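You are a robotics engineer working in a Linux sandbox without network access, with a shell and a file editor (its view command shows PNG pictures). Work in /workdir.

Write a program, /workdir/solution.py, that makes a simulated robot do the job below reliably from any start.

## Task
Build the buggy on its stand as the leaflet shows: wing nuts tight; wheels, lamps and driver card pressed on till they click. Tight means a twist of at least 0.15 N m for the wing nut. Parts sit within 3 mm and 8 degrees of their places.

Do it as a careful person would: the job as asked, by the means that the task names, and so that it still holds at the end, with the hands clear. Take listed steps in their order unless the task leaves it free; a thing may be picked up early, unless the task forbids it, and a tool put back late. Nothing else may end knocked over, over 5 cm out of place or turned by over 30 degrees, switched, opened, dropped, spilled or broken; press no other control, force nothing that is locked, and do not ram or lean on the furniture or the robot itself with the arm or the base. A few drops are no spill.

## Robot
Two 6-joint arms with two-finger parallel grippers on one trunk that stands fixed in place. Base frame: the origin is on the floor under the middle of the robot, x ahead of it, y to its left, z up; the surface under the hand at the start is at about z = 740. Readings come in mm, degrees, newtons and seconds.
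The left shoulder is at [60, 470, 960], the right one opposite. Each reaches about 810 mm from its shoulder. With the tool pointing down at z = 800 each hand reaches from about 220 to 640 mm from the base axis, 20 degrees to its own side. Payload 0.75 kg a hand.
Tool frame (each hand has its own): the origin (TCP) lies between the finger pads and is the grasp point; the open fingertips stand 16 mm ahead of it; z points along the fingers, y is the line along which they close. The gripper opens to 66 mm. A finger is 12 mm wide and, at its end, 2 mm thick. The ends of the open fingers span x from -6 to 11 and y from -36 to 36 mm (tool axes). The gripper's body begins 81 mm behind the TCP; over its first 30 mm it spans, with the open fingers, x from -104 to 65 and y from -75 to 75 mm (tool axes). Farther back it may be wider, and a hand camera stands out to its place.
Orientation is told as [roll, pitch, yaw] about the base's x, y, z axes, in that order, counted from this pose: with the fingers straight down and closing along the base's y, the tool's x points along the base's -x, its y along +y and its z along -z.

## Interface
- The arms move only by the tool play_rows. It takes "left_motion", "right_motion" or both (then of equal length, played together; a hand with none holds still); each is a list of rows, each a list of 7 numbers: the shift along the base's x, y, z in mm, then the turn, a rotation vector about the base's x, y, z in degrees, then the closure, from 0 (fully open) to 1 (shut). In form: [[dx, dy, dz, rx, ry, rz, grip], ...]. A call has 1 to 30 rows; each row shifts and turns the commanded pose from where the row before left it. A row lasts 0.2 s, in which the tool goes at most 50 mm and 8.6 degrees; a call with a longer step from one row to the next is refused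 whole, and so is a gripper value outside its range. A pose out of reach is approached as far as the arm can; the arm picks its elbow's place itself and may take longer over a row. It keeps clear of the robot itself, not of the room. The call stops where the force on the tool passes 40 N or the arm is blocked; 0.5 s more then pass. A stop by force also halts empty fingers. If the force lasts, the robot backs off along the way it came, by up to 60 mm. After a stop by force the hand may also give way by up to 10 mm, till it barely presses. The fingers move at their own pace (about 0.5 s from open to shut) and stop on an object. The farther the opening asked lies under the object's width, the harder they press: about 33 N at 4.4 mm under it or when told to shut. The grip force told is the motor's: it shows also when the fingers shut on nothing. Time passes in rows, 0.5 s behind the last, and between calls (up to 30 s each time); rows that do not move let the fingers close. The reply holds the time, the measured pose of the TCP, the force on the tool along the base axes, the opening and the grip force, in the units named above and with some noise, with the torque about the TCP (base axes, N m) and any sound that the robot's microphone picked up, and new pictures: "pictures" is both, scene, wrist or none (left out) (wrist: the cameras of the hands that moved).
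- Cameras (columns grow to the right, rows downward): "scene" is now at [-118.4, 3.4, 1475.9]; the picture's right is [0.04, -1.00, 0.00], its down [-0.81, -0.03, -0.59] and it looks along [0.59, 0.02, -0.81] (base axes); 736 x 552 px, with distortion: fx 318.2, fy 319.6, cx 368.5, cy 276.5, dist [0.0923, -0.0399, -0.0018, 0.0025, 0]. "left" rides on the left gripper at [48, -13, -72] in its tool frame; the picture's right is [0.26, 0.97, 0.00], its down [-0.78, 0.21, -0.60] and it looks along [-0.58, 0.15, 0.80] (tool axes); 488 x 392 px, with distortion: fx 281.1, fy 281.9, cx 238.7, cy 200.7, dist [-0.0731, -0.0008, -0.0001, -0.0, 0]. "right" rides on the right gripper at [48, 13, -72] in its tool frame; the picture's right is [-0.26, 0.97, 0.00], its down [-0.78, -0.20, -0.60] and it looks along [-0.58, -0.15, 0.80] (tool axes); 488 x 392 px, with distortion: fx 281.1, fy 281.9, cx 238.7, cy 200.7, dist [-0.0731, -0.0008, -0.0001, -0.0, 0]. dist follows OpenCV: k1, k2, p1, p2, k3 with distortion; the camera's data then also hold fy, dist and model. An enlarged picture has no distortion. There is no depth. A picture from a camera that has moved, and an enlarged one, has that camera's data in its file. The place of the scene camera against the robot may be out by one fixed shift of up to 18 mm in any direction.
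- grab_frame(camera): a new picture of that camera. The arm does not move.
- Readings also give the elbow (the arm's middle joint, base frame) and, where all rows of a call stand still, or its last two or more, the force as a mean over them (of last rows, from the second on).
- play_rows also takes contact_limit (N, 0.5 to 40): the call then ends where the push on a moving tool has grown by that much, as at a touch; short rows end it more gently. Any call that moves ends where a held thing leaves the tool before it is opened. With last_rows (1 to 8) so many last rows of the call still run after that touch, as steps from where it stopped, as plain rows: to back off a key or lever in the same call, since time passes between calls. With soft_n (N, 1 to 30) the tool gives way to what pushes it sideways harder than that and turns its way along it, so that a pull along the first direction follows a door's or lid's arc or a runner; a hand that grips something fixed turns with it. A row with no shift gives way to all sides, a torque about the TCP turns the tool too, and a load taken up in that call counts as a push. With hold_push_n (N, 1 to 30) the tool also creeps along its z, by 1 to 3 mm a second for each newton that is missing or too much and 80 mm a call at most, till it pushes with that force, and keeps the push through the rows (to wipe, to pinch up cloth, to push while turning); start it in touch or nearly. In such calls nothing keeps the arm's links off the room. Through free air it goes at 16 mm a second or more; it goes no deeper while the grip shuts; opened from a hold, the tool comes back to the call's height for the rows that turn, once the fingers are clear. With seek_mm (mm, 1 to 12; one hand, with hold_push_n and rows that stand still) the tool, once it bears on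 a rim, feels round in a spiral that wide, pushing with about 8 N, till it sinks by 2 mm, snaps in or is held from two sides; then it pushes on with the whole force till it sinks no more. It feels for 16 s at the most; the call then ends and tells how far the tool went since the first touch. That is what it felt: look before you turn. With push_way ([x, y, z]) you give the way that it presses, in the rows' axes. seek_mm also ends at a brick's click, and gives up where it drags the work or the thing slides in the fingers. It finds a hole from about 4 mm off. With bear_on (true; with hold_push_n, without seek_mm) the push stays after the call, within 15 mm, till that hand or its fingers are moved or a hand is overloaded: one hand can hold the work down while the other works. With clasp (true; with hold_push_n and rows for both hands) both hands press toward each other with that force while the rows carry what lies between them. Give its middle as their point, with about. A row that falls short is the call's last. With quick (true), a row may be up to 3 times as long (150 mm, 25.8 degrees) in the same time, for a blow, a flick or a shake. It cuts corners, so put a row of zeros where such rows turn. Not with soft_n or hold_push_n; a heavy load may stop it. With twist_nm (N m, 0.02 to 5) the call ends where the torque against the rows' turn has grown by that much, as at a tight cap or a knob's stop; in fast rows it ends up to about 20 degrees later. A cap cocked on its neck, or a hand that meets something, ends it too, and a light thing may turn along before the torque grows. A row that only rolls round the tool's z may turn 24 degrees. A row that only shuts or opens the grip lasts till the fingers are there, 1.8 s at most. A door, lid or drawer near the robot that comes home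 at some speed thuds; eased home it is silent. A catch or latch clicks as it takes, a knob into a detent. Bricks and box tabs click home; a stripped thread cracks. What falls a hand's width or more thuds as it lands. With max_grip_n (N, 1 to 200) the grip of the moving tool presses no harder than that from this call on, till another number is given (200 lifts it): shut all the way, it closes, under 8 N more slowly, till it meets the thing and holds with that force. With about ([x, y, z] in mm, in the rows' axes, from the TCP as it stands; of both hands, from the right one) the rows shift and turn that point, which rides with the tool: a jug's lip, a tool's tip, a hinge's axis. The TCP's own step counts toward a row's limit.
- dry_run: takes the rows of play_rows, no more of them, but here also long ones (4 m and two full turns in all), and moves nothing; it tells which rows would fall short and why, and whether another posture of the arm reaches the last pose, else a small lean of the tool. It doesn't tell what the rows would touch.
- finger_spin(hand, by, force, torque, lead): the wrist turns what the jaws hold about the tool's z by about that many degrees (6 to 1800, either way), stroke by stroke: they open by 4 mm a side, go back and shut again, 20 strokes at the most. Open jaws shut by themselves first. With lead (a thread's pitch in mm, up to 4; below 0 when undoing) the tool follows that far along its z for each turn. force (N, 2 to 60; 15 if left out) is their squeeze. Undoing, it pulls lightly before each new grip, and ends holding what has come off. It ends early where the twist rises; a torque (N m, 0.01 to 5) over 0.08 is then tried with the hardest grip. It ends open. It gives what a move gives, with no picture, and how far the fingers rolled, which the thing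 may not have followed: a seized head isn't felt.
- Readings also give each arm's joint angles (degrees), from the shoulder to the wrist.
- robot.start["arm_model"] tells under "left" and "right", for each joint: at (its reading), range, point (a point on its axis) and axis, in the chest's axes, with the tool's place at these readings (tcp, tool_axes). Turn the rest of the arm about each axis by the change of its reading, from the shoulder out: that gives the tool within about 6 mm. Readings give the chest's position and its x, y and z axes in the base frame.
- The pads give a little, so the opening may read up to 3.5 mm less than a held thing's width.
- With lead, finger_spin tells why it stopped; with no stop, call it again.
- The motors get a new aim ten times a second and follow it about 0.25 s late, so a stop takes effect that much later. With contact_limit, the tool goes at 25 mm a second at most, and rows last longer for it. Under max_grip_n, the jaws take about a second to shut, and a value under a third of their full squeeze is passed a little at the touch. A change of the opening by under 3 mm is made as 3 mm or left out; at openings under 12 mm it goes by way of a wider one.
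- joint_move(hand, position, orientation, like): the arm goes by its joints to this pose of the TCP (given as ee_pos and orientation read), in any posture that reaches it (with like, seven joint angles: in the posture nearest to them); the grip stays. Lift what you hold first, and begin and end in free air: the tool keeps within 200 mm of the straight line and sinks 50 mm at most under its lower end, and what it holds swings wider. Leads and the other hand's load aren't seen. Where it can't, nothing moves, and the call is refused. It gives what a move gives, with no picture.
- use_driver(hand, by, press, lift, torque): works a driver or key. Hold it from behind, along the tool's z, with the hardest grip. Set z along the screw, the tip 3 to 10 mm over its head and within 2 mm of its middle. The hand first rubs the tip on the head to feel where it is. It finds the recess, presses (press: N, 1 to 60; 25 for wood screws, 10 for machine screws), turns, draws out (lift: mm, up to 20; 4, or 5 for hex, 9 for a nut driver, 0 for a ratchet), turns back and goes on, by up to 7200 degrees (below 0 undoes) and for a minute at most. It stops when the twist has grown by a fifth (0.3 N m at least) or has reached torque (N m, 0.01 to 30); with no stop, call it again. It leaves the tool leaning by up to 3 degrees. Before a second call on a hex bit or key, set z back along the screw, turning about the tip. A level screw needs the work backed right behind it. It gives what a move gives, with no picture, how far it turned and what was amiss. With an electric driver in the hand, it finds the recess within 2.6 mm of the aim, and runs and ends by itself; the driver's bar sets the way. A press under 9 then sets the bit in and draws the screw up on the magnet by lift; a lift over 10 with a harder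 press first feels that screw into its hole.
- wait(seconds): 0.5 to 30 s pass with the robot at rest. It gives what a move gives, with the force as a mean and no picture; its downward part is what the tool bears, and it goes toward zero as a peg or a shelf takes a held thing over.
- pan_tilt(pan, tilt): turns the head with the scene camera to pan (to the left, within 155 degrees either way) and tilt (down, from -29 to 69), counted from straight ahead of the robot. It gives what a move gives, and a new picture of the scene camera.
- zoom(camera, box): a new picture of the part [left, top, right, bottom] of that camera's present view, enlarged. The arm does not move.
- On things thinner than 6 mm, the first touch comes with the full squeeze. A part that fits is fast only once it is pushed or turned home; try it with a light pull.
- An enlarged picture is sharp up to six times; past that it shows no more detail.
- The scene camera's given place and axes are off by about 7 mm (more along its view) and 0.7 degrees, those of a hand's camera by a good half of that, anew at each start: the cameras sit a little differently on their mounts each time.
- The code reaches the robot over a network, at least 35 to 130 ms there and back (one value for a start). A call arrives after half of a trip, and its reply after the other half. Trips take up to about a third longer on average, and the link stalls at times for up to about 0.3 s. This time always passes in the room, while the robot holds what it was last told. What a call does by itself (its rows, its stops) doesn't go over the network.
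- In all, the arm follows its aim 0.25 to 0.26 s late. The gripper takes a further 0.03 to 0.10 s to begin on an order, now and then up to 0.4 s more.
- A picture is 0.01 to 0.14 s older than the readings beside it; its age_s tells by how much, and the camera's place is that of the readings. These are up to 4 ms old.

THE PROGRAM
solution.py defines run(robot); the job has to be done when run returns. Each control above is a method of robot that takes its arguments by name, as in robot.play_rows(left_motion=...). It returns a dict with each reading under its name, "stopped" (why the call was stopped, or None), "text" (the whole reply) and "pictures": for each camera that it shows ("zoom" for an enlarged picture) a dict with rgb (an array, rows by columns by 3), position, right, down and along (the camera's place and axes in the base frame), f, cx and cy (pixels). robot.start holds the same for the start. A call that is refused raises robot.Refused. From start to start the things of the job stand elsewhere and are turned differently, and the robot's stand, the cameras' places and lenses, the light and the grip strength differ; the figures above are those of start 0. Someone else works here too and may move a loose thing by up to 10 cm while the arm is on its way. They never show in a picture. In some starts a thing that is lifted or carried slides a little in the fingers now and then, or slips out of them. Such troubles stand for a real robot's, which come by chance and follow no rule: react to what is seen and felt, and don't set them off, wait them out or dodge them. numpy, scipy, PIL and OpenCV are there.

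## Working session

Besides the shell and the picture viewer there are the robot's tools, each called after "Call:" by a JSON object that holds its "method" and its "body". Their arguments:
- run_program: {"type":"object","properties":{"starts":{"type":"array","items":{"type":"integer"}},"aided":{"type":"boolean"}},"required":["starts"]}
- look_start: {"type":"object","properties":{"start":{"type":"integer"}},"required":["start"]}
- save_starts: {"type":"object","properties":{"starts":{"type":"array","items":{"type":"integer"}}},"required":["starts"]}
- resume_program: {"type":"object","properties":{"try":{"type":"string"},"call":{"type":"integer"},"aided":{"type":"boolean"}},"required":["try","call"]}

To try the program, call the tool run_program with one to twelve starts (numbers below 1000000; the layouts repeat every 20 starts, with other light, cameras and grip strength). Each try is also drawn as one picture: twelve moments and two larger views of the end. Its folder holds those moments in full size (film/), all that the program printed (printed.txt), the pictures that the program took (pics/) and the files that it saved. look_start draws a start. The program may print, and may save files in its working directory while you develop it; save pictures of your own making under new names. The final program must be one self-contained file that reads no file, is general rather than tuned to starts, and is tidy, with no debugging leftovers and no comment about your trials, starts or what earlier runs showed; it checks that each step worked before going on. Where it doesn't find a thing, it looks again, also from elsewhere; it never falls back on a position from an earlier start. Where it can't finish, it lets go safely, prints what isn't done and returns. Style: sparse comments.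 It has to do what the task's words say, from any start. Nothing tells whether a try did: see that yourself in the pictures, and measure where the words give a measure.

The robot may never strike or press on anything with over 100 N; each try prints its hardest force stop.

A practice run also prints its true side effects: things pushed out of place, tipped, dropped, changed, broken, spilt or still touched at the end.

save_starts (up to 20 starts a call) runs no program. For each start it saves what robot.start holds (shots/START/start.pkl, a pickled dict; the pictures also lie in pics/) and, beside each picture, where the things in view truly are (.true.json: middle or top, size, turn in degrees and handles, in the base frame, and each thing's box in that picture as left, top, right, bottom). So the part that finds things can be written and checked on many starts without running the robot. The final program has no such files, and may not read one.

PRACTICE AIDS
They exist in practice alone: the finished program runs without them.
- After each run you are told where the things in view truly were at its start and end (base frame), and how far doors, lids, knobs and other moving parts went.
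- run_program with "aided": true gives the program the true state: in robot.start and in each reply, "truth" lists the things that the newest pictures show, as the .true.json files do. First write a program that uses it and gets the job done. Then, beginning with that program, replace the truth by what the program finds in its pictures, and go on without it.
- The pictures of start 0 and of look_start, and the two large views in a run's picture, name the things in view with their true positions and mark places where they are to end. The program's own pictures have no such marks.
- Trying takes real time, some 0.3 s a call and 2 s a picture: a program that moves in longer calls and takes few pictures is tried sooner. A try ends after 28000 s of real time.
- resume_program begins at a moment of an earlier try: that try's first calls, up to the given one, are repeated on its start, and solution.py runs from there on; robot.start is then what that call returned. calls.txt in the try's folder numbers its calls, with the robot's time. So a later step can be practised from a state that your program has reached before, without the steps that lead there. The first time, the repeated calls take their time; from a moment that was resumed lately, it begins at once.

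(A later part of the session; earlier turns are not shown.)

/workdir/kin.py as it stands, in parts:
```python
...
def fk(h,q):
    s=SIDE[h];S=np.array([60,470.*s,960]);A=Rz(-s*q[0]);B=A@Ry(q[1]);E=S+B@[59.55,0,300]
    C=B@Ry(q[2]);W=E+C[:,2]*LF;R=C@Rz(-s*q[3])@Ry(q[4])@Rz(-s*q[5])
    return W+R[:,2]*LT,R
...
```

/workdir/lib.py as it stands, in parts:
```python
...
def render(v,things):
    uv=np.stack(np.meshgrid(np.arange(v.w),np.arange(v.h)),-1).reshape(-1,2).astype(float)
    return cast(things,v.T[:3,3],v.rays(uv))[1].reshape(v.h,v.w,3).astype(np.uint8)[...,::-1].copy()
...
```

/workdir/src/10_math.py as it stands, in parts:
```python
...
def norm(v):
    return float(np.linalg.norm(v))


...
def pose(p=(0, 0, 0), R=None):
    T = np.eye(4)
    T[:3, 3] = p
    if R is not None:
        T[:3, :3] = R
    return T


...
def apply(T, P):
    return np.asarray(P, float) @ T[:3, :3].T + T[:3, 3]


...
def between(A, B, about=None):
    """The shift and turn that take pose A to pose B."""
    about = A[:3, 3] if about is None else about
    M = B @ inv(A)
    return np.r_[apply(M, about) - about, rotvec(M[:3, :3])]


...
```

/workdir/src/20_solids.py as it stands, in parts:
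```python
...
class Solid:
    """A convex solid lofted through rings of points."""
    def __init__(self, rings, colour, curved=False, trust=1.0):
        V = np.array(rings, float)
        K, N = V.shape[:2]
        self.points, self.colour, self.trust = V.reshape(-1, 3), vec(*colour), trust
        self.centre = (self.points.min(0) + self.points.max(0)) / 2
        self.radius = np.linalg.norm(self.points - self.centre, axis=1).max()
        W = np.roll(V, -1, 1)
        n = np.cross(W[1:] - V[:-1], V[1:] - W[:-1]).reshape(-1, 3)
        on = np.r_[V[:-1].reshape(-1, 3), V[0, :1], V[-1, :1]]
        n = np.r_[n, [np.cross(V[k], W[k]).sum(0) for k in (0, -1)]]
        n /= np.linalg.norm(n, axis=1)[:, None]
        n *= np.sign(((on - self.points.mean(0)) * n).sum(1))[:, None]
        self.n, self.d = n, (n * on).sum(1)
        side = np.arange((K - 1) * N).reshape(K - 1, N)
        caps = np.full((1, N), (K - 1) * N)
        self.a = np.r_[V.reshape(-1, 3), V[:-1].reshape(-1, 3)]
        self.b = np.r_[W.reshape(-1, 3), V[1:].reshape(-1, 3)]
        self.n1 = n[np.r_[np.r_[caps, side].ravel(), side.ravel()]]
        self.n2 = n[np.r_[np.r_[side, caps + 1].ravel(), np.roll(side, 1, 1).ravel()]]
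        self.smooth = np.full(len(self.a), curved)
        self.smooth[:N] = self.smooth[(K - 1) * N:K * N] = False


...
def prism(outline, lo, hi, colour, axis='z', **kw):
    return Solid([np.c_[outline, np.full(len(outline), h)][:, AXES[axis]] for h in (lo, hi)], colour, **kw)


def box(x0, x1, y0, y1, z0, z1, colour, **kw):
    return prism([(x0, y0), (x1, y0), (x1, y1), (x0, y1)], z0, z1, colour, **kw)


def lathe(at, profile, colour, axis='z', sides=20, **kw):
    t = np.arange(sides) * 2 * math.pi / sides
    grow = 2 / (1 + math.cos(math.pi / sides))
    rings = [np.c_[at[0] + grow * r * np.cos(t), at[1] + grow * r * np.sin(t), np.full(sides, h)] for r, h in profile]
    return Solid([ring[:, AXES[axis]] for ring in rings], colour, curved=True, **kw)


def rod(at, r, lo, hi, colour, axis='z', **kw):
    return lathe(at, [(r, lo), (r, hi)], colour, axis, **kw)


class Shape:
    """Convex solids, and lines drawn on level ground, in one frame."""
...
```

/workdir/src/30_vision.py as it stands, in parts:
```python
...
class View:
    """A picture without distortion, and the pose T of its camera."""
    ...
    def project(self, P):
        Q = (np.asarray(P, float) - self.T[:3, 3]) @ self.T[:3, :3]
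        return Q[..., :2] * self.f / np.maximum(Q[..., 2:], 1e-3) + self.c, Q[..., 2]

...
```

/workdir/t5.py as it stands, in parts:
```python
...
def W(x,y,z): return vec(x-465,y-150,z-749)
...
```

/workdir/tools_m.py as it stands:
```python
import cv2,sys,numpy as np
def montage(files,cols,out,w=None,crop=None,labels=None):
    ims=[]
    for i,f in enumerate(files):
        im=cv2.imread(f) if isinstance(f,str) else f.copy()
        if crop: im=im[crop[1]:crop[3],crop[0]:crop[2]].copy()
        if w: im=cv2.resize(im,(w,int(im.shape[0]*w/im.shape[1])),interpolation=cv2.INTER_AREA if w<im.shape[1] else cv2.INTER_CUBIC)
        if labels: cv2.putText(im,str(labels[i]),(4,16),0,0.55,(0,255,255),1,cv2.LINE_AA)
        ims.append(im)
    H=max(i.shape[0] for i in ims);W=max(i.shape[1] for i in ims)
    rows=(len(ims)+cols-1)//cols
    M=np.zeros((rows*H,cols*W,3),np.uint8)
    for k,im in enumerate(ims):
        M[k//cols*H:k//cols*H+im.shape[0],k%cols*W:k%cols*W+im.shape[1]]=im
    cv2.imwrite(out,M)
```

View /workdir/tmp/a.png

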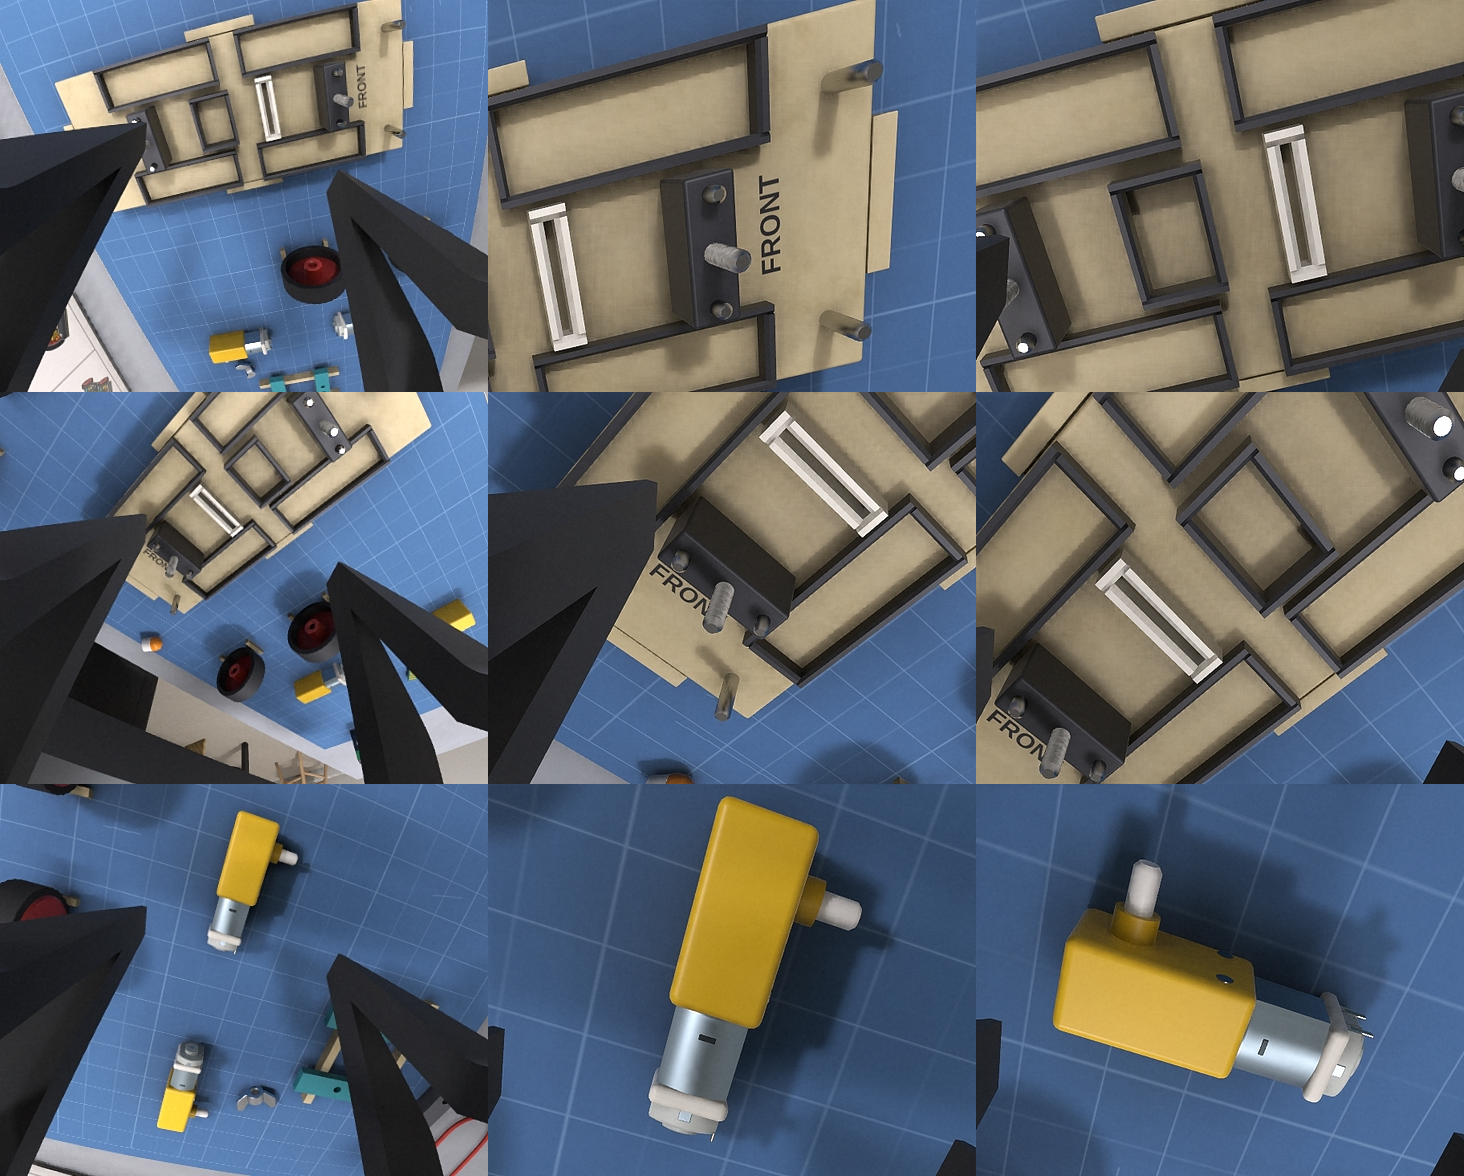

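View /workdir/runs/004_start2/pics/003_zoom.png

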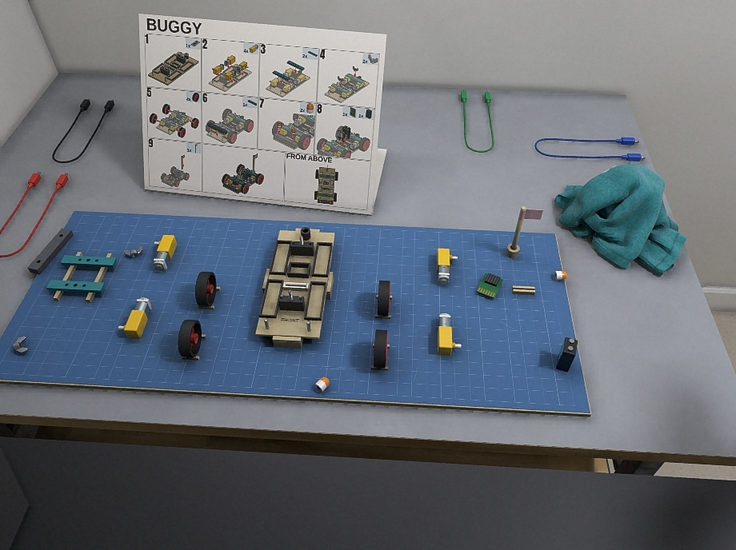

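```bash
cd /workdir; cat > t15.py <<'E'
from t5 import *
ims=[]
for n in ('nut','lamp','card','battery','wheel','mast'):
    gs=[g for g in G if g['tag']==n]
    print(n,len(gs),[len(g['views']) for g in gs])
    for g in gs[:4]:
        ims.append(g['views'][-1].rgb[...,::-1])
montage(ims[:20],5,'tmp/a.png',w=390)
import json
for s in (0,2,5,16,18):
    d=json.load(open(f'shots/{s}/pics/000_scene.true.json'))
    for t in d['things']:
        if any(k in t['name'] for k in('nut','card','lamp')): print(s,{k:v for k,v in t.items() if k!='box'})
E
python t15.py
```

```text
nut 4 [2, 2, 2, 2]
lamp 2 [2, 2]
card 2 [2, 2]
battery 4 [2, 2, 2, 2]
wheel 4 [2, 2, 2, 2]
mast 3 [3, 3, 3]
0 {'name': 'teal clamp bar', 'centre': [457.0, 390.0, 760.0], 'size': [84.0, 16.0, 6.0], 'yaw': -90.0, 'tilt': 0, 'foot_top_z': [757.0, 763.0]}
0 {'name': 'teal clamp bar', 'centre': [509.0, 390.0, 760.0], 'size': [84.0, 16.0, 6.0], 'yaw': -90.0, 'tilt': 0, 'foot_top_z': [757.0, 763.0]}
0 {'name': 'wing nut', 'centre': [355.0, 415.0, 755.0], 'size': [28.0, 11.0, 16.0], 'yaw': 162.0, 'tilt': 90, 'foot_top_z': [749.0, 760.0]}
0 {'name': 'amber lamp', 'centre': [254.0, -290.0, 747.0], 'size': [14.0, 14.0, 18.0], 'yaw': 82.0, 'tilt': 88, 'foot_top_z': [737.0, 757.0]}
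0 {'name': 'wing nut', 'centre': [409.0, 351.0, 755.0], 'size': [28.0, 11.0, 16.0], 'yaw': -34.0, 'tilt': 90, 'foot_top_z': [749.0, 760.0]}
2 {'name': 'teal clamp bar', 'centre': [457.0, 490.0, 760.0], 'size': [84.0, 16.0, 6.0], 'yaw': -90.0, 'tilt': 0, 'foot_top_z': [757.0, 763.0]}
2 {'name': 'teal clamp bar', 'centre': [509.0, 490.0, 760.0], 'size': [84.0, 16.0, 6.0], 'yaw': -90.0, 'tilt': 0, 'foot_top_z': [757.0, 763.0]}
2 {'name': 'wing nut', 'centre': [349.0, 529.0, 755.0], 'size': [28.0, 11.0, 16.0], 'yaw': 32.0, 'tilt': 90, 'foot_top_z': [749.0, 760.0]}
2 {'name': 'amber lamp', 'centre': [314.0, 92.0, 756.0], 'size': [14.0, 14.0, 18.0], 'yaw': -125.0, 'tilt': 90, 'foot_top_z': [748.0, 764.0]}
2 {'name': 'wing nut', 'centre': [539.0, 429.0, 755.0], 'size': [28.0, 11.0, 16.0], 'yaw': 113.0, 'tilt': 90, 'foot_top_z': [749.0, 760.0]}
5 {'name': 'teal clamp bar', 'centre': [457.0, 440.0, 760.0], 'size': [84.0, 16.0, 6.0], 'yaw': -90.0, 'tilt': 0, 'foot_top_z': [757.0, 763.0]}
5 {'name': 'teal clamp bar', 'centre': [509.0, 440.0, 760.0], 'size': [84.0, 16.0, 6.0], 'yaw': -90.0, 'tilt': 0, 'foot_top_z': [757.0, 763.0]}
5 {'name': 'wing nut', 'centre': [362.0, 502.0, 755.0], 'size': [28.0, 11.0, 16.0], 'yaw': -52.0, 'tilt': 90, 'foot_top_z': [749.0, 760.0]}
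5 {'name': 'amber lamp', 'centre': [575.0, -306.0, 756.0], 'size': [14.0, 14.0, 18.0], 'yaw': 97.0, 'tilt': 90, 'foot_top_z': [748.0, 764.0]}
5 {'name': 'wing nut', 'centre': [416.0, 471.0, 755.0], 'size': [28.0, 11.0, 16.0], 'yaw': 21.0, 'tilt': 90, 'foot_top_z': [749.0, 760.0]}
16 {'name': 'teal clamp bar', 'centre': [457.0, 440.0, 760.0], 'size': [84.0, 16.0, 6.0], 'yaw': -90.0, 'tilt': 0, 'foot_top_z': [757.0, 763.0]}
16 {'name': 'teal clamp bar', 'centre': [509.0, 440.0, 760.0], 'size': [84.0, 16.0, 6.0], 'yaw': -90.0, 'tilt': 0, 'foot_top_z': [757.0, 763.0]}
16 {'name': 'wing nut', 'centre': [380.0, 472.0, 757.0], 'size': [28.0, 11.0, 16.0], 'yaw': -70.0, 'tilt': 0, 'foot_top_z': [749.0, 765.0]}
16 {'name': 'amber lamp', 'centre': [652.0, -237.0, 747.0], 'size': [14.0, 14.0, 18.0], 'yaw': 159.0, 'tilt': 90, 'foot_top_z': [739.0, 755.0]}
16 {'name': 'wing nut', 'centre': [353.0, 388.0, 755.0], 'size': [28.0, 11.0, 16.0], 'yaw': -72.0, 'tilt': 90, 'foot_top_z': [749.0, 760.0]}
18 {'name': 'teal clamp bar', 'centre': [507.0, 440.0, 760.0], 'size': [84.0, 16.0, 6.0], 'yaw': -90.0, 'tilt': 0, 'foot_top_z': [757.0, 763.0]}
18 {'name': 'teal clamp bar', 'centre': [559.0, 440.0, 760.0], 'size': [84.0, 16.0, 6.0], 'yaw': -90.0, 'tilt': 0, 'foot_top_z': [757.0, 763.0]}
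18 {'name': 'wing nut', 'centre': [424.0, 458.0, 755.0], 'size': [28.0, 11.0, 16.0], 'yaw': 39.0, 'tilt': 90, 'foot_top_z': [749.0, 760.0]}
18 {'name': 'amber lamp', 'centre': [378.0, 72.0, 756.0], 'size': [14.0, 14.0, 18.0], 'yaw': 167.0, 'tilt': 90, 'foot_top_z': [748.0, 764.0]}
18 {'name': 'wing nut', 'centre': [449.0, 386.0, 755.0], 'size': [28.0, 11.0, 16.0], 'yaw': -69.0, 'tilt': 90, 'foot_top_z': [749.0, 760.0]}
```

View /workdir/tmp/a.png

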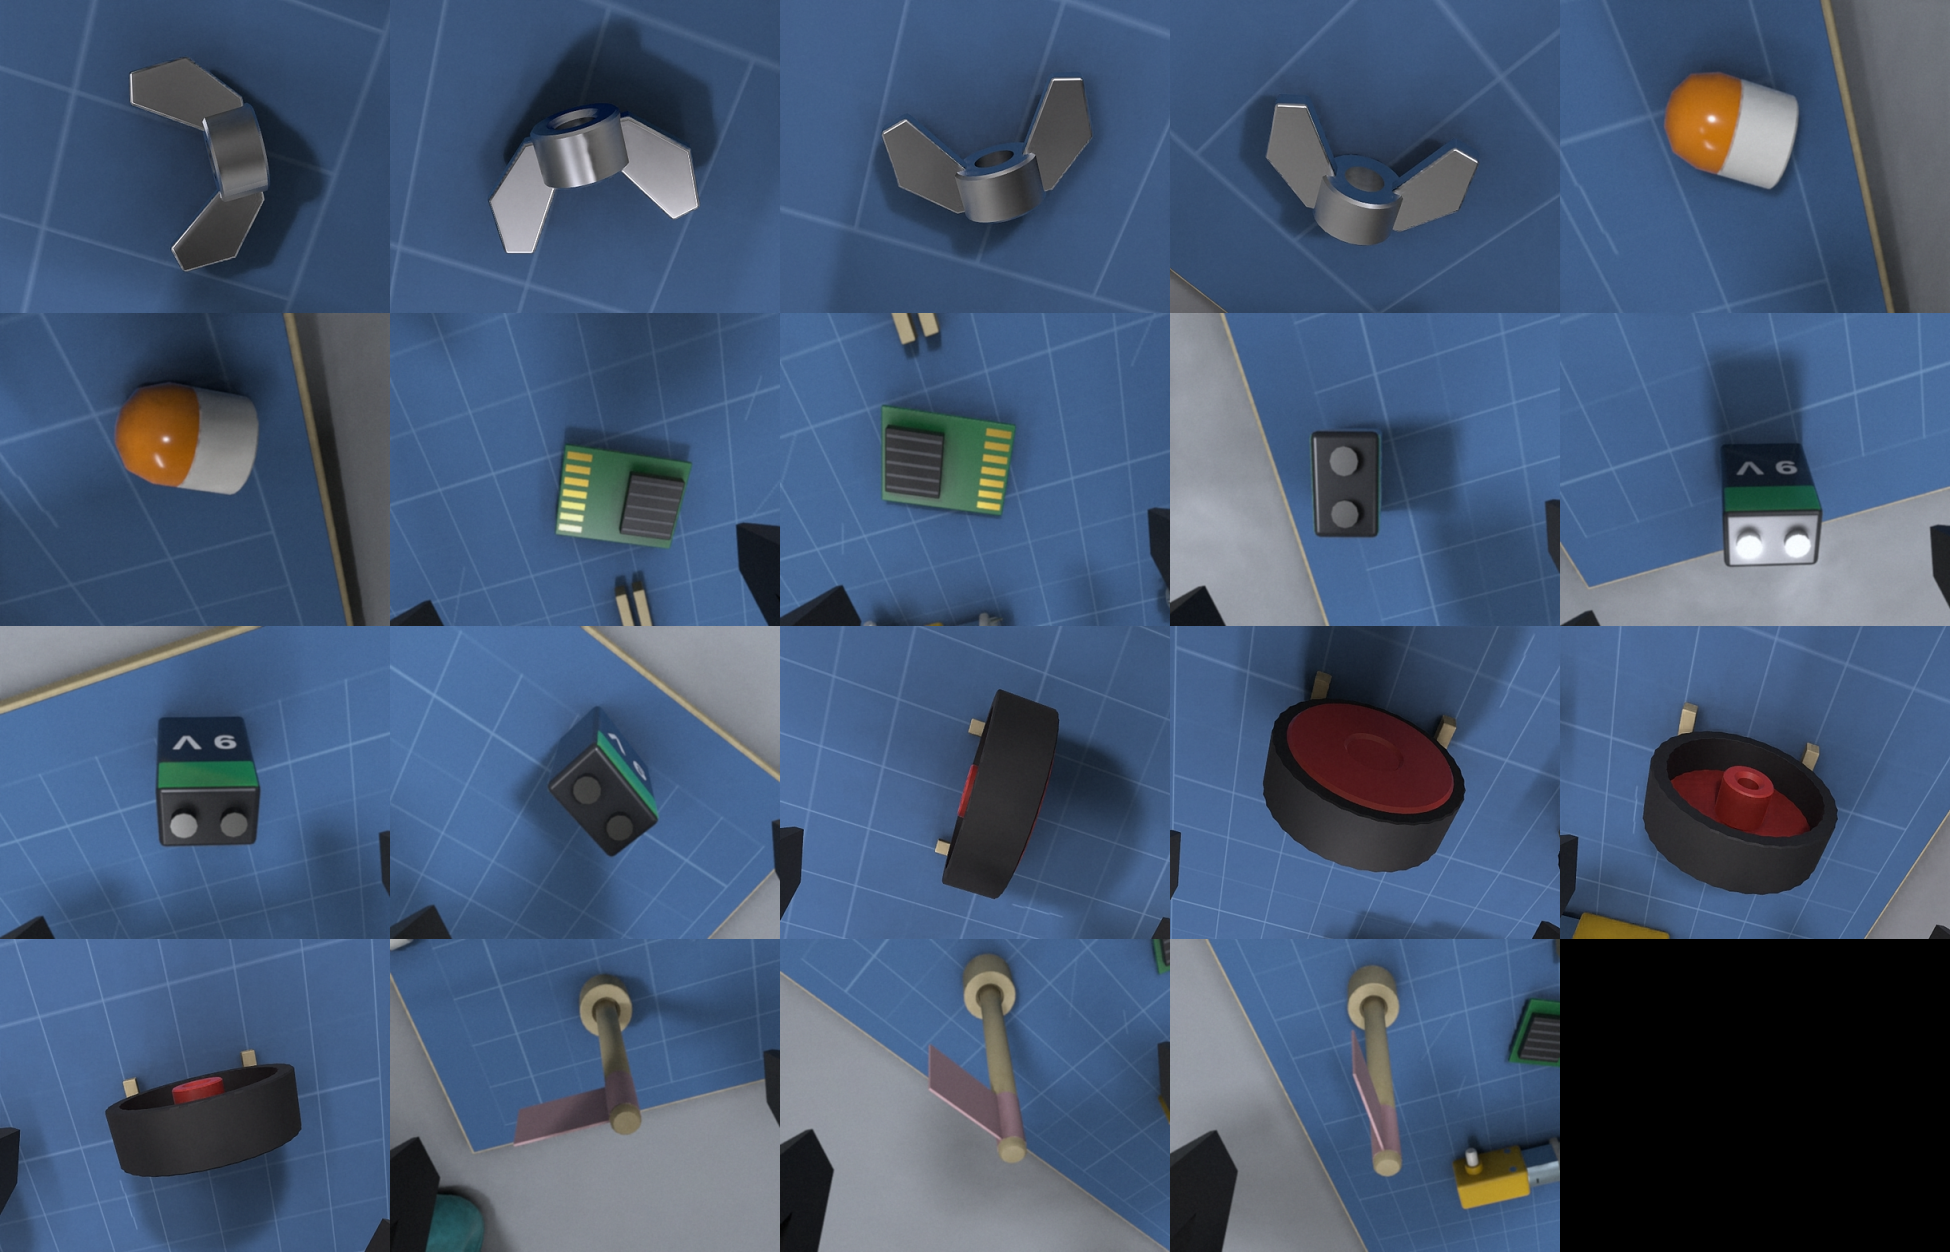

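```bash
cd /workdir; cat > t15.py <<'E'
from t5 import *
ims=[]
T=pose(W(349,529,754.5),rot(Z*32))
for g in [g for g in G if g['tag']=='nut']:
    v=g['views'][-1]; s=12
    xs=np.arange(-18,18,1/s);ys=np.arange(14,-14,-1/s)
    Pp=np.stack(np.broadcast_arrays(xs[None,:],ys[:,None],1.2),-1).astype(float)
    uv=v.project(apply(T,Pp))[0].astype(np.float32)
    im=cv2.remap(v.rgb[...,::-1],uv[...,0],uv[...,1],cv2.INTER_CUBIC)
    for x in range(-18,19,2):
        for y in range(-14,15,2): cv2.circle(im,(int((x+18)*s),int((14-y)*s)),2 if x%10==0 and y%10==0 else 1,(0,0,255),-1)
    ims.append(im); print(apply(inv(T),v.T[:3,3]))
montage(ims,2,'tmp/a.png',w=640)
E
python t15.py
```

```text
[-11.68  -3.25 121.62]
[ 10.5   38.51 111.36]
[ -9.   -35.   114.34]
[ 10.66 -60.88 102.54]
```

View /workdir/tmp/a.png

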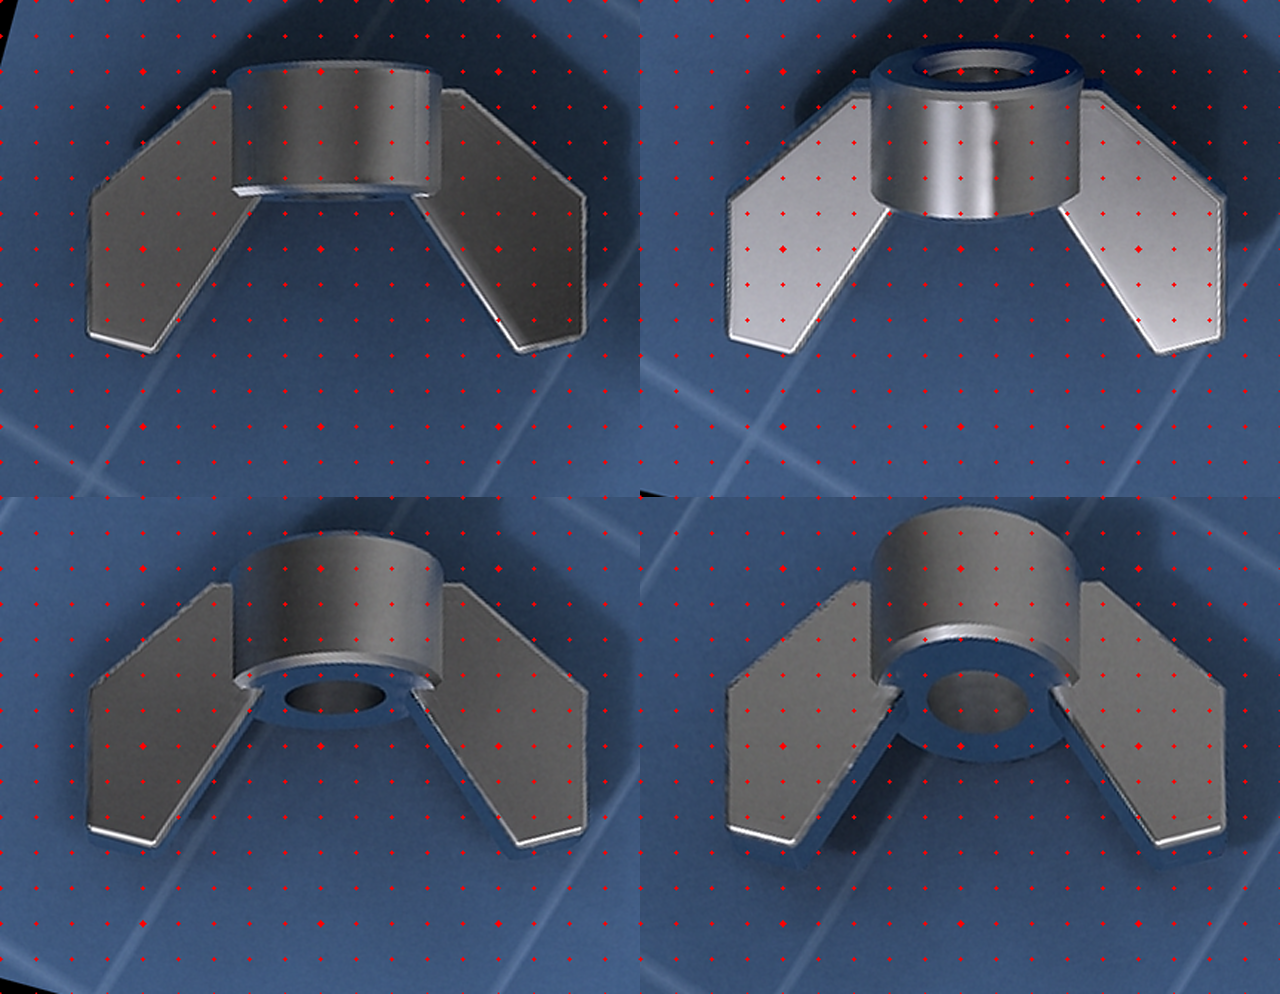

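```bash
cd /workdir; cat > src/40_models.py <<'E'
# ---------------------------------------------------------------- the kit
# Lengths are in mm. The world frame is the board's: origin on the middle of the mat, x away from the robot.

BLUE, TAN, DARK, TYRE, RED = (65, 100, 150), (190, 170, 120), (58, 58, 64), (48, 46, 46), (130, 36, 42)
YELLOW, STEEL, WHITE, TEAL = (212, 162, 26), (125, 125, 130), (215, 212, 205), (55, 135, 135)
GREEN, AMBER, GREY, HOLE = (55, 130, 75), (228, 120, 24), (96, 96, 104), (18, 20, 24)
GOLD, PINK, TABLE, GRIPPER = (225, 185, 70), (150, 115, 130), (150, 150, 152), (40, 40, 43)
MAT, TABLE_Z, MAT_HEIGHT = vec(170, 420), -9.0, 749.0
BOTH = (1, -1)


def walls(x, y, hx, hy, wx, wy, h, colour):
    return [box(x - hx, x + hx, y - hy, y - hy + wy, 0, h, colour), box(x - hx, x + hx, y + hy - wy, y + hy, 0, h, colour),
            box(x - hx, x - hx + wx, y - hy + wy, y + hy - wy, 0, h, colour),
            box(x + hx - wx, x + hx, y - hy + wy, y + hy - wy, 0, h, colour)]


def block(x, y, hx, hy, z0, z1, colour, **kw):
    return box(x - hx, x + hx, y - hy, y + hy, z0, z1, colour, **kw)


def rounded(x0, x1, hy, z0, z1, c, colour):
    def ring(i, z):
        a, b, y, k = x0 + i, x1 - i, hy - i, c - 0.586 * i
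        return [(a + k, -y, z), (b - k, -y, z), (b, k - y, z), (b, y - k, z), (b - k, y, z), (a + k, y, z), (a, y - k, z),
                (a, k - y, z)]
    solid = Solid([ring(c, z0), ring(0, z0 + c), ring(0, z1 - c), ring(c, z1)], colour)
    solid.smooth[:] = True
    return solid


def make_board():
    solids = [block(0, 0, *MAT, -0.3, 0, BLUE), block(0, 0, *MAT, TABLE_Z, -0.3, TAN, trust=0.1),
              box(-215, 500, -700, 680, -40, TABLE_Z, TABLE, trust=0), rod((116.2, -341), 10, 0, 15.7, TAN)]
    for s in BOTH:
        solids += [block(20.3 + s * 109.2, 0, 3.6, 20, 0, 20, TAN), block(20.3, s * 49.3, 20, 2.9, 0, 20, TAN),
                   block(35.6 + s * 3.5, -351.2, 2, 17, 0, 7.7, TAN), block(18.3, 341.3 + s * 25.1, 48.3, 3, 0, 8, TAN)]
        solids += [block(x + s * 16, y, 1.7, 11, 0, 5, TAN, trust=0.2) for x in (-102, -12) for y in (134.2, -134.2)]
    return Shape(solids, [[(x, -400, 0), (x, 400, 0)] for x in range(-160, 161, 20)] +
                 [[(-160, y, 0), (160, y, 0)] for y in range(-400, 401, 20)])


def make_chassis():
    solids = [block(0, 0, 105.2, 46, -4, 0, TAN), rod((91.9, 0), 8, 0, 15, DARK), rod((91.9, 0), 4.4, 15, 15.02, HOLE)]
    solids += walls(-18.15, 0, 4.8, 18.8, 3.3, 2, 7.7, (250, 248, 240)) + walls(15.1, 0, 11.85, 16.3, 2.5, 2.5, 9.85, DARK)
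    for a in BOTH:
        solids += [block(a * 55.5, 0, 5.8, 17.9, 0, 21.5, DARK), rod((a * 55.5, 0), 2.5, 21.5, 39, STEEL, sides=12, trust=0.5),
                   rod((-94.7, a * 30), 2.45, 0, 18.5, (110, 110, 110), sides=12, trust=0.5)]
        for b in BOTH:
            solids += walls(a * 41.85, b * 33.2, 34.95, 12.65, 2.6, 2.6, 5.6, DARK)
            solids.append(rod((a * 55.5, b * 13.55), 2, 21.5, 28, STEEL, sides=12, trust=0.2))
    return Shape(solids)


BOARD, CHASSIS = make_board(), make_chassis()
ON_STAND = pose((20.3, 0, 21))


def turns(axis, step, span=360):
    return [rot(axis * a) for a in np.arange(0, span, step)]


class Kind:
    """A type of part.

    rests: the ways it lies on a flat, of which the first `steady` are fit to set it down in.
    pinches: (point, closing axis, width, how far the fingertips pass the point).
    twins: turns that leave it the same.
    """

    def __init__(self, name, solids, rests, steady, pinches, twins=(np.eye(3),), about=(0, 0, 0), axis=None):
        self.name, self.shape, self.steady, self.pinches, self.axis = name, Shape(solids), steady, pinches, axis
        self.twins = np.array([pose(about - R @ about, R) for R in twins])
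        self.rests = [pose(-(R @ self.shape.centre) * (1, 1, 0) - Z * (self.shape.points @ R[2]).min(), R) for R in rests]


def make_motor():
    t = np.linspace(-1, 1, 5) * math.asin(0.77)
    can = [(10 * s * math.sin(a), 10 * s * math.cos(a)) for s in BOTH for a in t]
    solids = [rounded(-10.9, 26, 9.35, -11.2, 11.2, 1.2, YELLOW), box(42.7, 46.1, -8.3, 8.3, -10.2, 10.2, WHITE, trust=0.4),
              prism(can, 26, 45, (140, 160, 180), 'x', curved=True, trust=0.4),
              prism(can, 45, 50.2, (185, 188, 188), 'x', curved=True, trust=0.4),
              rod((0, 0), 4.5, 50.2, 52.4, (185, 188, 188), 'x', sides=12, trust=0.3),
              rod((0, 0), 4.2, 9.35, 14.5, (180, 135, 20), 'y', sides=16),
              lathe((0, 0), [(2.7, 14.5), (2.7, 22), (2, 23.2)], (195, 190, 190), 'y', sides=12)]
    pinches = [((x, 0, z), Y, 18.7, 0) for x in (13, 20) for z in (-2, 2)] + [((34, 0, 0), Y, 15.4, 1), ((18, 0, 0), Z, 22.4, 2)]
    return Kind('motor', solids, [np.eye(3), rot(X * 180), rot(X * 90), rot(Y * -90), rot(X * -55), rot(X * -125)], 3, pinches)


def make_plank(name, hx, hy, hz, holes, colour):
    solids = [block(0, 0, hx, hy, -hz, hz, colour)] + [rod((0, y), r, -hz - 0.02, hz + 0.02, HOLE, sides=16) for y, r in holes]
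    pinches = [((0, y, 0), X, 2 * hx, 1.5) for y in (0, 8, -8, 20, -20, 32, -32)] + [((0, 0, 0), Z, 2 * hz, 1.5)]
    return Kind(name, solids, [np.eye(3), rot(Y * 90)], 2, pinches, [np.eye(3), rot(X * 180), rot(Y * 180), rot(Z * 180)])


def make_nut():
    wing = [(5, 1.2), (7, 1.2), (14, 7.2), (14, 15), (10.2, 16), (4.2, 7.2)]
    solids = [rod((0, 0), 5.8, 0, 7.2, STEEL, sides=16, trust=0.6)]
    solids += [prism([(s * x, z) for x, z in wing], -1.2, 1.2, STEEL, 'y') for s in BOTH]
    rests = [np.eye(3), rot(X * 90), rot(X * 113), rot(Y * 130.6)]
    return Kind('wing nut', solids, rests, 1, [((0, 0, 10), X, 28, 1.5), ((0, 0, 4.5), Y, 11.2, 0.5)], turns(Z, 180))


def make_wheel():
    solids = [rod((0, 0), 26, -7.8, 7.8, TYRE, 'y', sides=40), rod((0, 0), 22.4, 7.8, 8.9, RED, 'y', sides=32),
              rod((0, 0), 6.8, -8.9, -7.8, RED, 'y', sides=16)]
    return Kind('wheel', solids, [rot(X * -90), np.eye(3), rot(X * 87)], 1, [((0, 0, 0), X, 52, 4)], turns(Y, 15), axis=Y)


def make_lamp():
    solids = [rod((0, 0), 7, 0, 8.9, (205, 205, 203)),
              lathe((0, 0), [(6.9, 8.9), (6.8, 12), (5.3, 15), (3.1, 17), (1, 17.8)], AMBER, sides=16)]
    return Kind('lamp', solids, [np.eye(3), rot(Y * 90)], 1, [((0, 0, 7.5), Y, 14, 1.5)], turns(Z, 15), axis=Z)


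def make_card():
    solids = [block(0, 0, 0.8, 15.1, 0, 42.2, GREEN), block(0, 0, 6, 9.2, 22.5, 40.5, (66, 66, 72))]
    solids += [block(0, (k - 2.5) * 4.7, 0.83, 1.4, 1, 9.3, GOLD, trust=0.5) for k in range(6)]
    pinches = [((0, 0, 31.5), X, 12, 1.5), ((0, 0, 31.5), Y, 30.2, 1), ((0, 0, 22), Y, 30.2, 1)]
    return Kind('driver card', solids, [rot(Y * 90), rot(Y * 103), rot(X * 90)], 1, pinches, turns(Z, 180))


def make_battery():
    solids = [rounded(-8.7, 8.7, 13.1, 0, 44.8, 0.6, (36, 40, 52)), block(0, 0, 8.73, 12.5, 30.4, 44, (40, 130, 85)),
              block(0, 0, 8.1, 13.13, 30.4, 44, (40, 130, 85), trust=0.3)]
    solids += [rod((0, s * 6.5), 3.4, 44.8, 48, (100, 100, 105), sides=12, trust=0.3) for s in BOTH]
    pinches = [((0, 0, z), axis, width, 1) for z in (24, 36) for axis, width in ((X, 17.4), (Y, 26.2))]
    return Kind('battery', solids, [np.eye(3), rot(Y * 90), rot(X * 90)], 3, pinches, turns(Z, 180))


def make_mast():
    solids = [rod((0, 0), 4, 0, 104.5, (165, 145, 105), sides=16), rod((0, 0), 4.05, 82, 102, PINK, sides=16, trust=0.4),
              box(4, 30, -0.5, 0.5, 82, 102, PINK)]
    pinches = [((0, 0, z), R @ X, 8, 3) for z in (36, 66) for R in turns(Z, 15, 180)]
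    return Kind('flag mast', solids, [rot(X * 90), rot(X * -90)], 2, pinches)


MOTOR, NUT, WHEEL, LAMP = make_motor(), make_nut(), make_wheel(), make_lamp()
CARD, BATTERY, MAST = make_card(), make_battery(), make_mast()
BAR = make_plank('clamp bar', 8, 42, 3, [(0, 3), (13.55, 2.65), (-13.55, 2.65)], TEAL)
BUMPER = make_plank('bumper', 9, 46, 6, [(30, 3.15), (-30, 3.15)], GREY)


class Seat:
    """Where a part belongs on the chassis: it enters along `way` and goes in by `travel`."""

    def __init__(self, name, kind, at, travel, R=None, way=-Z, click=False):
        self.name, self.kind, self.T, self.travel, self.way, self.click = name, kind, pose(at, R), travel, way, click
        self.part = None


def make_seats():
    """The seats in the leaflet's order."""
    ends, sides = {1: 'rear', -1: 'front'}, {1: 'left', -1: 'right'}
    corners = [(a, b, f'{ends[a]} {sides[b]}') for a in BOTH for b in BOTH]
    seats = [Seat(f'{name} motor', MOTOR, (a * 62.6, b * 33.2, 11.2), 5.6, np.diag([-a, b, -a * b])) for a, b, name in corners]
    seats += [Seat(f'{ends[a]} clamp bar', BAR, (a * 55.5, 0, 25.4), 16.6) for a in BOTH]
    seats += [Seat(f'{ends[a]} wing nut', NUT, (a * 55.5, 0, 28.4), 10.6) for a in BOTH]
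    seats += [Seat(f'{name} wheel', WHEEL, (a * 62.6, b * 56.8, 11.2), 8.5, np.diag([b, b, 1]), -b * Y, True)
              for a, b, name in corners]
    seats.append(Seat('bumper', BUMPER, (-94.7, 0, 6), 18.5))
    seats += [Seat(f'{sides[b]} lamp', LAMP, (-94.7, b * 30, 12), 6.5, click=True) for b in BOTH]
    return seats + [Seat('driver card', CARD, (-18.15, 0, 0), 7.7, click=True), Seat('battery', BATTERY, (15.1, 0, 0), 9.85),
                    Seat('flag mast', MAST, (91.9, 0, 0), 15)]
E
cat > src/45_hand.py <<'E'
# ---------------------------------------------------------------- gripper and arm geometry

TIP = vec(4.2, 0, 16)
WIDE = 66.0
LENS = vec(48, 0, -72)
UPPER, FORE, HAND, CROOK = math.hypot(59.55, 300), 300.0, 199.75, math.degrees(math.atan2(59.55, 300))
LIMITS = np.array([[-175, 175], [-104, 70], [2, 178], [-175, 175], [10, 126], [-175, 175]], float)


def make_finger(s):
    blade = Solid([[(-0.9, 0, 16), (9.2, 0, 16), (9.2, s * 1.5, 16), (-0.9, s * 1.5, 16)],
                   [(-19.6, s * 5.2, -33), (18.4, s * 5.2, -33), (18.4, s * 23.5, -33), (-19.6, s * 23.5, -33)]], GRIPPER)
    blade.smooth[:] = True
    bulge = [(-19.9, -33), (18.4, -33), (27, -40), (31, -48), (27, -57), (-24, -57), (-29, -48)]
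    return Shape([blade, prism(bulge, s * 5, s * 29, GRIPPER, 'y', trust=0), box(-22, 21, s * 6, s * 28, -74, -57, GRIPPER, trust=0)])


FINGERS = {s: make_finger(s) for s in BOTH}
PALM = Shape([box(-22, 20, -75, 75, -102, -73, GRIPPER), box(-33, 20, -60, 60, -102, -90, GRIPPER),
              box(38, 68, -28, 28, -96, -66, GRIPPER), box(18, 60, -22, 22, -120, -90, GRIPPER),
              box(-38, 18, -20, 20, -134, -100, GRIPPER), box(-115, -38, -24, 24, -140, -93, GRIPPER),
              box(-28, 28, -36, 36, -230, -134, GRIPPER)])


def skin(solid, gap):
    """Points all over a solid that has two rings."""
    low, high = np.split(solid.points, 2)
    points = []
    for t in np.linspace(0, 1, int(np.linalg.norm(high - low, axis=1).max() / gap) + 2):
        ring = low + (high - low) * t
        for size in np.linspace(1, 0, int(solid.radius / 2 / gap) + 2 if t in (0, 1) else 1):
            loop = ring.mean(0) + (ring - ring.mean(0)) * size
            for a, b in zip(loop, np.roll(loop, -1, 0)):
                points.append(np.linspace(a, b, int(norm(b - a) / gap) + 1, endpoint=False))
    points = np.concatenate(points)
    return points[np.unique(np.rint(points / gap * 3), axis=0, return_index=True)[1]]


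FINGER_SKIN = np.concatenate([skin(s, gap) for s, gap in zip(FINGERS[1].solids, (3.5, 9, 12))])
PALM_SKIN = np.concatenate([skin(s, 14) for s in PALM.solids])


def hand_points(opening):
    one = FINGER_SKIN + Y * opening / 2
    return np.r_[one, one * (1, -1, 1), PALM_SKIN]


# The farther from the fingertips, the less well a point's place is known.
HAND_SLACK = np.clip((10 - hand_points(0)[:, 2]) * 0.055, 0, 7)


def finger_things(T, opening):
    return [(FINGERS[s], T @ pose(s * Y * opening / 2)) for s in BOTH]


def clearance(points, things, slack=0.0, enough=8.0):
    """The least distance from the points, less their slack, to the things; no more than `enough`."""
    least, reach = enough, enough + np.max(slack)
    slack = np.broadcast_to(slack, len(points))
    lo, hi = points.min(0) - reach, points.max(0) + reach
    for shape, T in things:
        c = apply(T, shape.centre)
        if norm(c - np.clip(c, lo, hi)) > shape.radius:
            continue
        P = (points - T[:3, 3]) @ T[:3, :3]
        near = ((P > shape.lo - reach) & (P < shape.hi + reach)).all(1)
        if not near.any():
            continue
        P, give = P[near], slack[near]
        for j in np.nonzero(((shape.los < P.max(0) + reach) & (shape.his > P.min(0) - reach)).all(1))[0]:
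            s = shape.solids[j]
            least = min(least, ((P @ s.n.T - s.d).max(1) - give).min())
    return float(least)


def about_z(a):
    c, s = math.cos(a * RAD), math.sin(a * RAD)
    return np.array([[c, -s, 0], [s, c, 0], [0, 0, 1]])


def about_y(a):
    c, s = math.cos(a * RAD), math.sin(a * RAD)
    return np.array([[c, 0, s], [0, 1, 0], [-s, 0, c]])


def forward(side, q):
    """The tool's pose in the base frame, and its Jacobian about the TCP for degrees."""
    shoulder = vec(60, 470 * side, 960)
    A = about_z(-side * q[0])
    B = A @ about_y(q[1])
    C = B @ about_y(q[2])
    D = C @ about_z(-side * q[3])
    R = D @ about_y(q[4]) @ about_z(-side * q[5])
    elbow = shoulder + B @ vec(59.55, 0, 300)
    wrist = elbow + C[:, 2] * FORE
    tcp = wrist + R[:, 2] * HAND
    axes = np.array([-side * Z, A[:, 1], A[:, 1], -side * C[:, 2], D[:, 1], -side * R[:, 2]])
    levers = tcp - np.array([shoulder, shoulder, elbow, wrist, wrist, wrist])
    return pose(tcp, R), np.c_[np.cross(axes, levers) * RAD, axes].T


def inverse(side, T):
    """Joint angles for one or many tool poses in the base frame, and the wrist's distance from the shoulder."""
    R = T[..., :3, :3]
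    W = T[..., :3, 3] - R[..., 2] * HAND - vec(60, 470 * side, 960)
    d = np.linalg.norm(W, axis=-1)
    az, dip = np.arctan2(W[..., 1], W[..., 0]), np.arccos(W[..., 2] / d)
    a = np.arccos(np.clip((UPPER ** 2 + d ** 2 - FORE ** 2) / (2 * UPPER * d), -1, 1))
    b = np.arccos(np.clip((FORE ** 2 + d ** 2 - UPPER ** 2) / (2 * FORE * d), -1, 1))
    ca, sa, cb, sb = [v[..., None] for v in (np.cos(az), np.sin(az), np.cos(dip + b), np.sin(dip + b))]
    u, v, w = ca * R[..., 0, :] + sa * R[..., 1, :], ca * R[..., 1, :] - sa * R[..., 0, :], R[..., 2, :]
    u, w = cb * u - sb * w, sb * u + cb * w
    q = [-side * az, dip - a - CROOK * RAD, a + b + CROOK * RAD, -side * np.arctan2(v[..., 2], u[..., 2]),
         np.arccos(np.clip(w[..., 2], -1, 1)), -side * np.arctan2(w[..., 1], -w[..., 0])]
    return np.stack(q, -1) / RAD, d


def within(q, d, margin=0.0, reach=603.0):
    return ((q >= LIMITS[:, 0] + margin) & (q <= LIMITS[:, 1] - margin)).all(-1) & (d < reach)
E
python - <<'E'
import re
p='/workdir/src/20_solids.py'
s=open(p).read()
s=s.replace("""        self.centre = (self.points.min(0) + self.points.max(0)) / 2
        self.radius = np.linalg.norm(self.points - self.centre, axis=1).max()
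        cols =""","""        self.los, self.his = [np.array([f(s.points, 0) for s in solids]) for f in (np.min, np.max)]
        self.lo, self.hi = self.los.min(0), self.his.max(0)
        self.centre = (self.lo + self.hi) / 2
        self.radius = np.linalg.norm(self.points - self.centre, axis=1).max()
        cols =""")
open(p,'w').write(s)
E
cat > t16.py <<'E'
from lib import *
import kin,time
q=vec(30,20,70,10,60,40)
for s,h in((1,'left'),(-1,'right')):
    T,J=forward(s,q); p,R=kin.fk(h,q); print(np.abs(T[:3,3]-p).max(),np.abs(T[:3,:3]-R).max(),inverse(s,T))
    print(np.abs(np.array([between(T,forward(s,q+np.eye(6)[j]*.01)[0])/.01 for j in range(6)]).T-J).max())
print(len(FINGER_SKIN),len(PALM_SKIN))
things=[(BOARD,np.eye(4)),(CHASSIS,ON_STAND)]+[(s.kind.shape,ON_STAND@s.T) for s in make_seats()]
t=time.time()
for i in range(100): c=clearance(apply(pose((20,60,70),DOWN),hand_points(30)),things,HAND_SLACK)
print(c,(time.time()-t)/100)
d=dict(position=[-200,-200,260],right=[.707,-.707,0],down=[-.45,-.45,-.77],along=[.545,.545,-.636],f=1200,cx=400,cy=300,rgb=np.zeros((600,800,3),np.uint8))
cv2.imwrite('tmp/a.png',render(View(d),things))
E
python t16.py; grep -n "range" -A0 runs/007_start2/printed.txt | head -3
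```

```text
0.0 0.0 (array([30., 20., 70., 10., 60., 40.]), np.float64(527.9062849022549))
0.0007366069513539131
0.0 0.0 (array([30., 20., 70., 10., 60., 40.]), np.float64(527.9062849022549))
0.0007366069513539131
624 898
8.0 0.0013507604598999023
```

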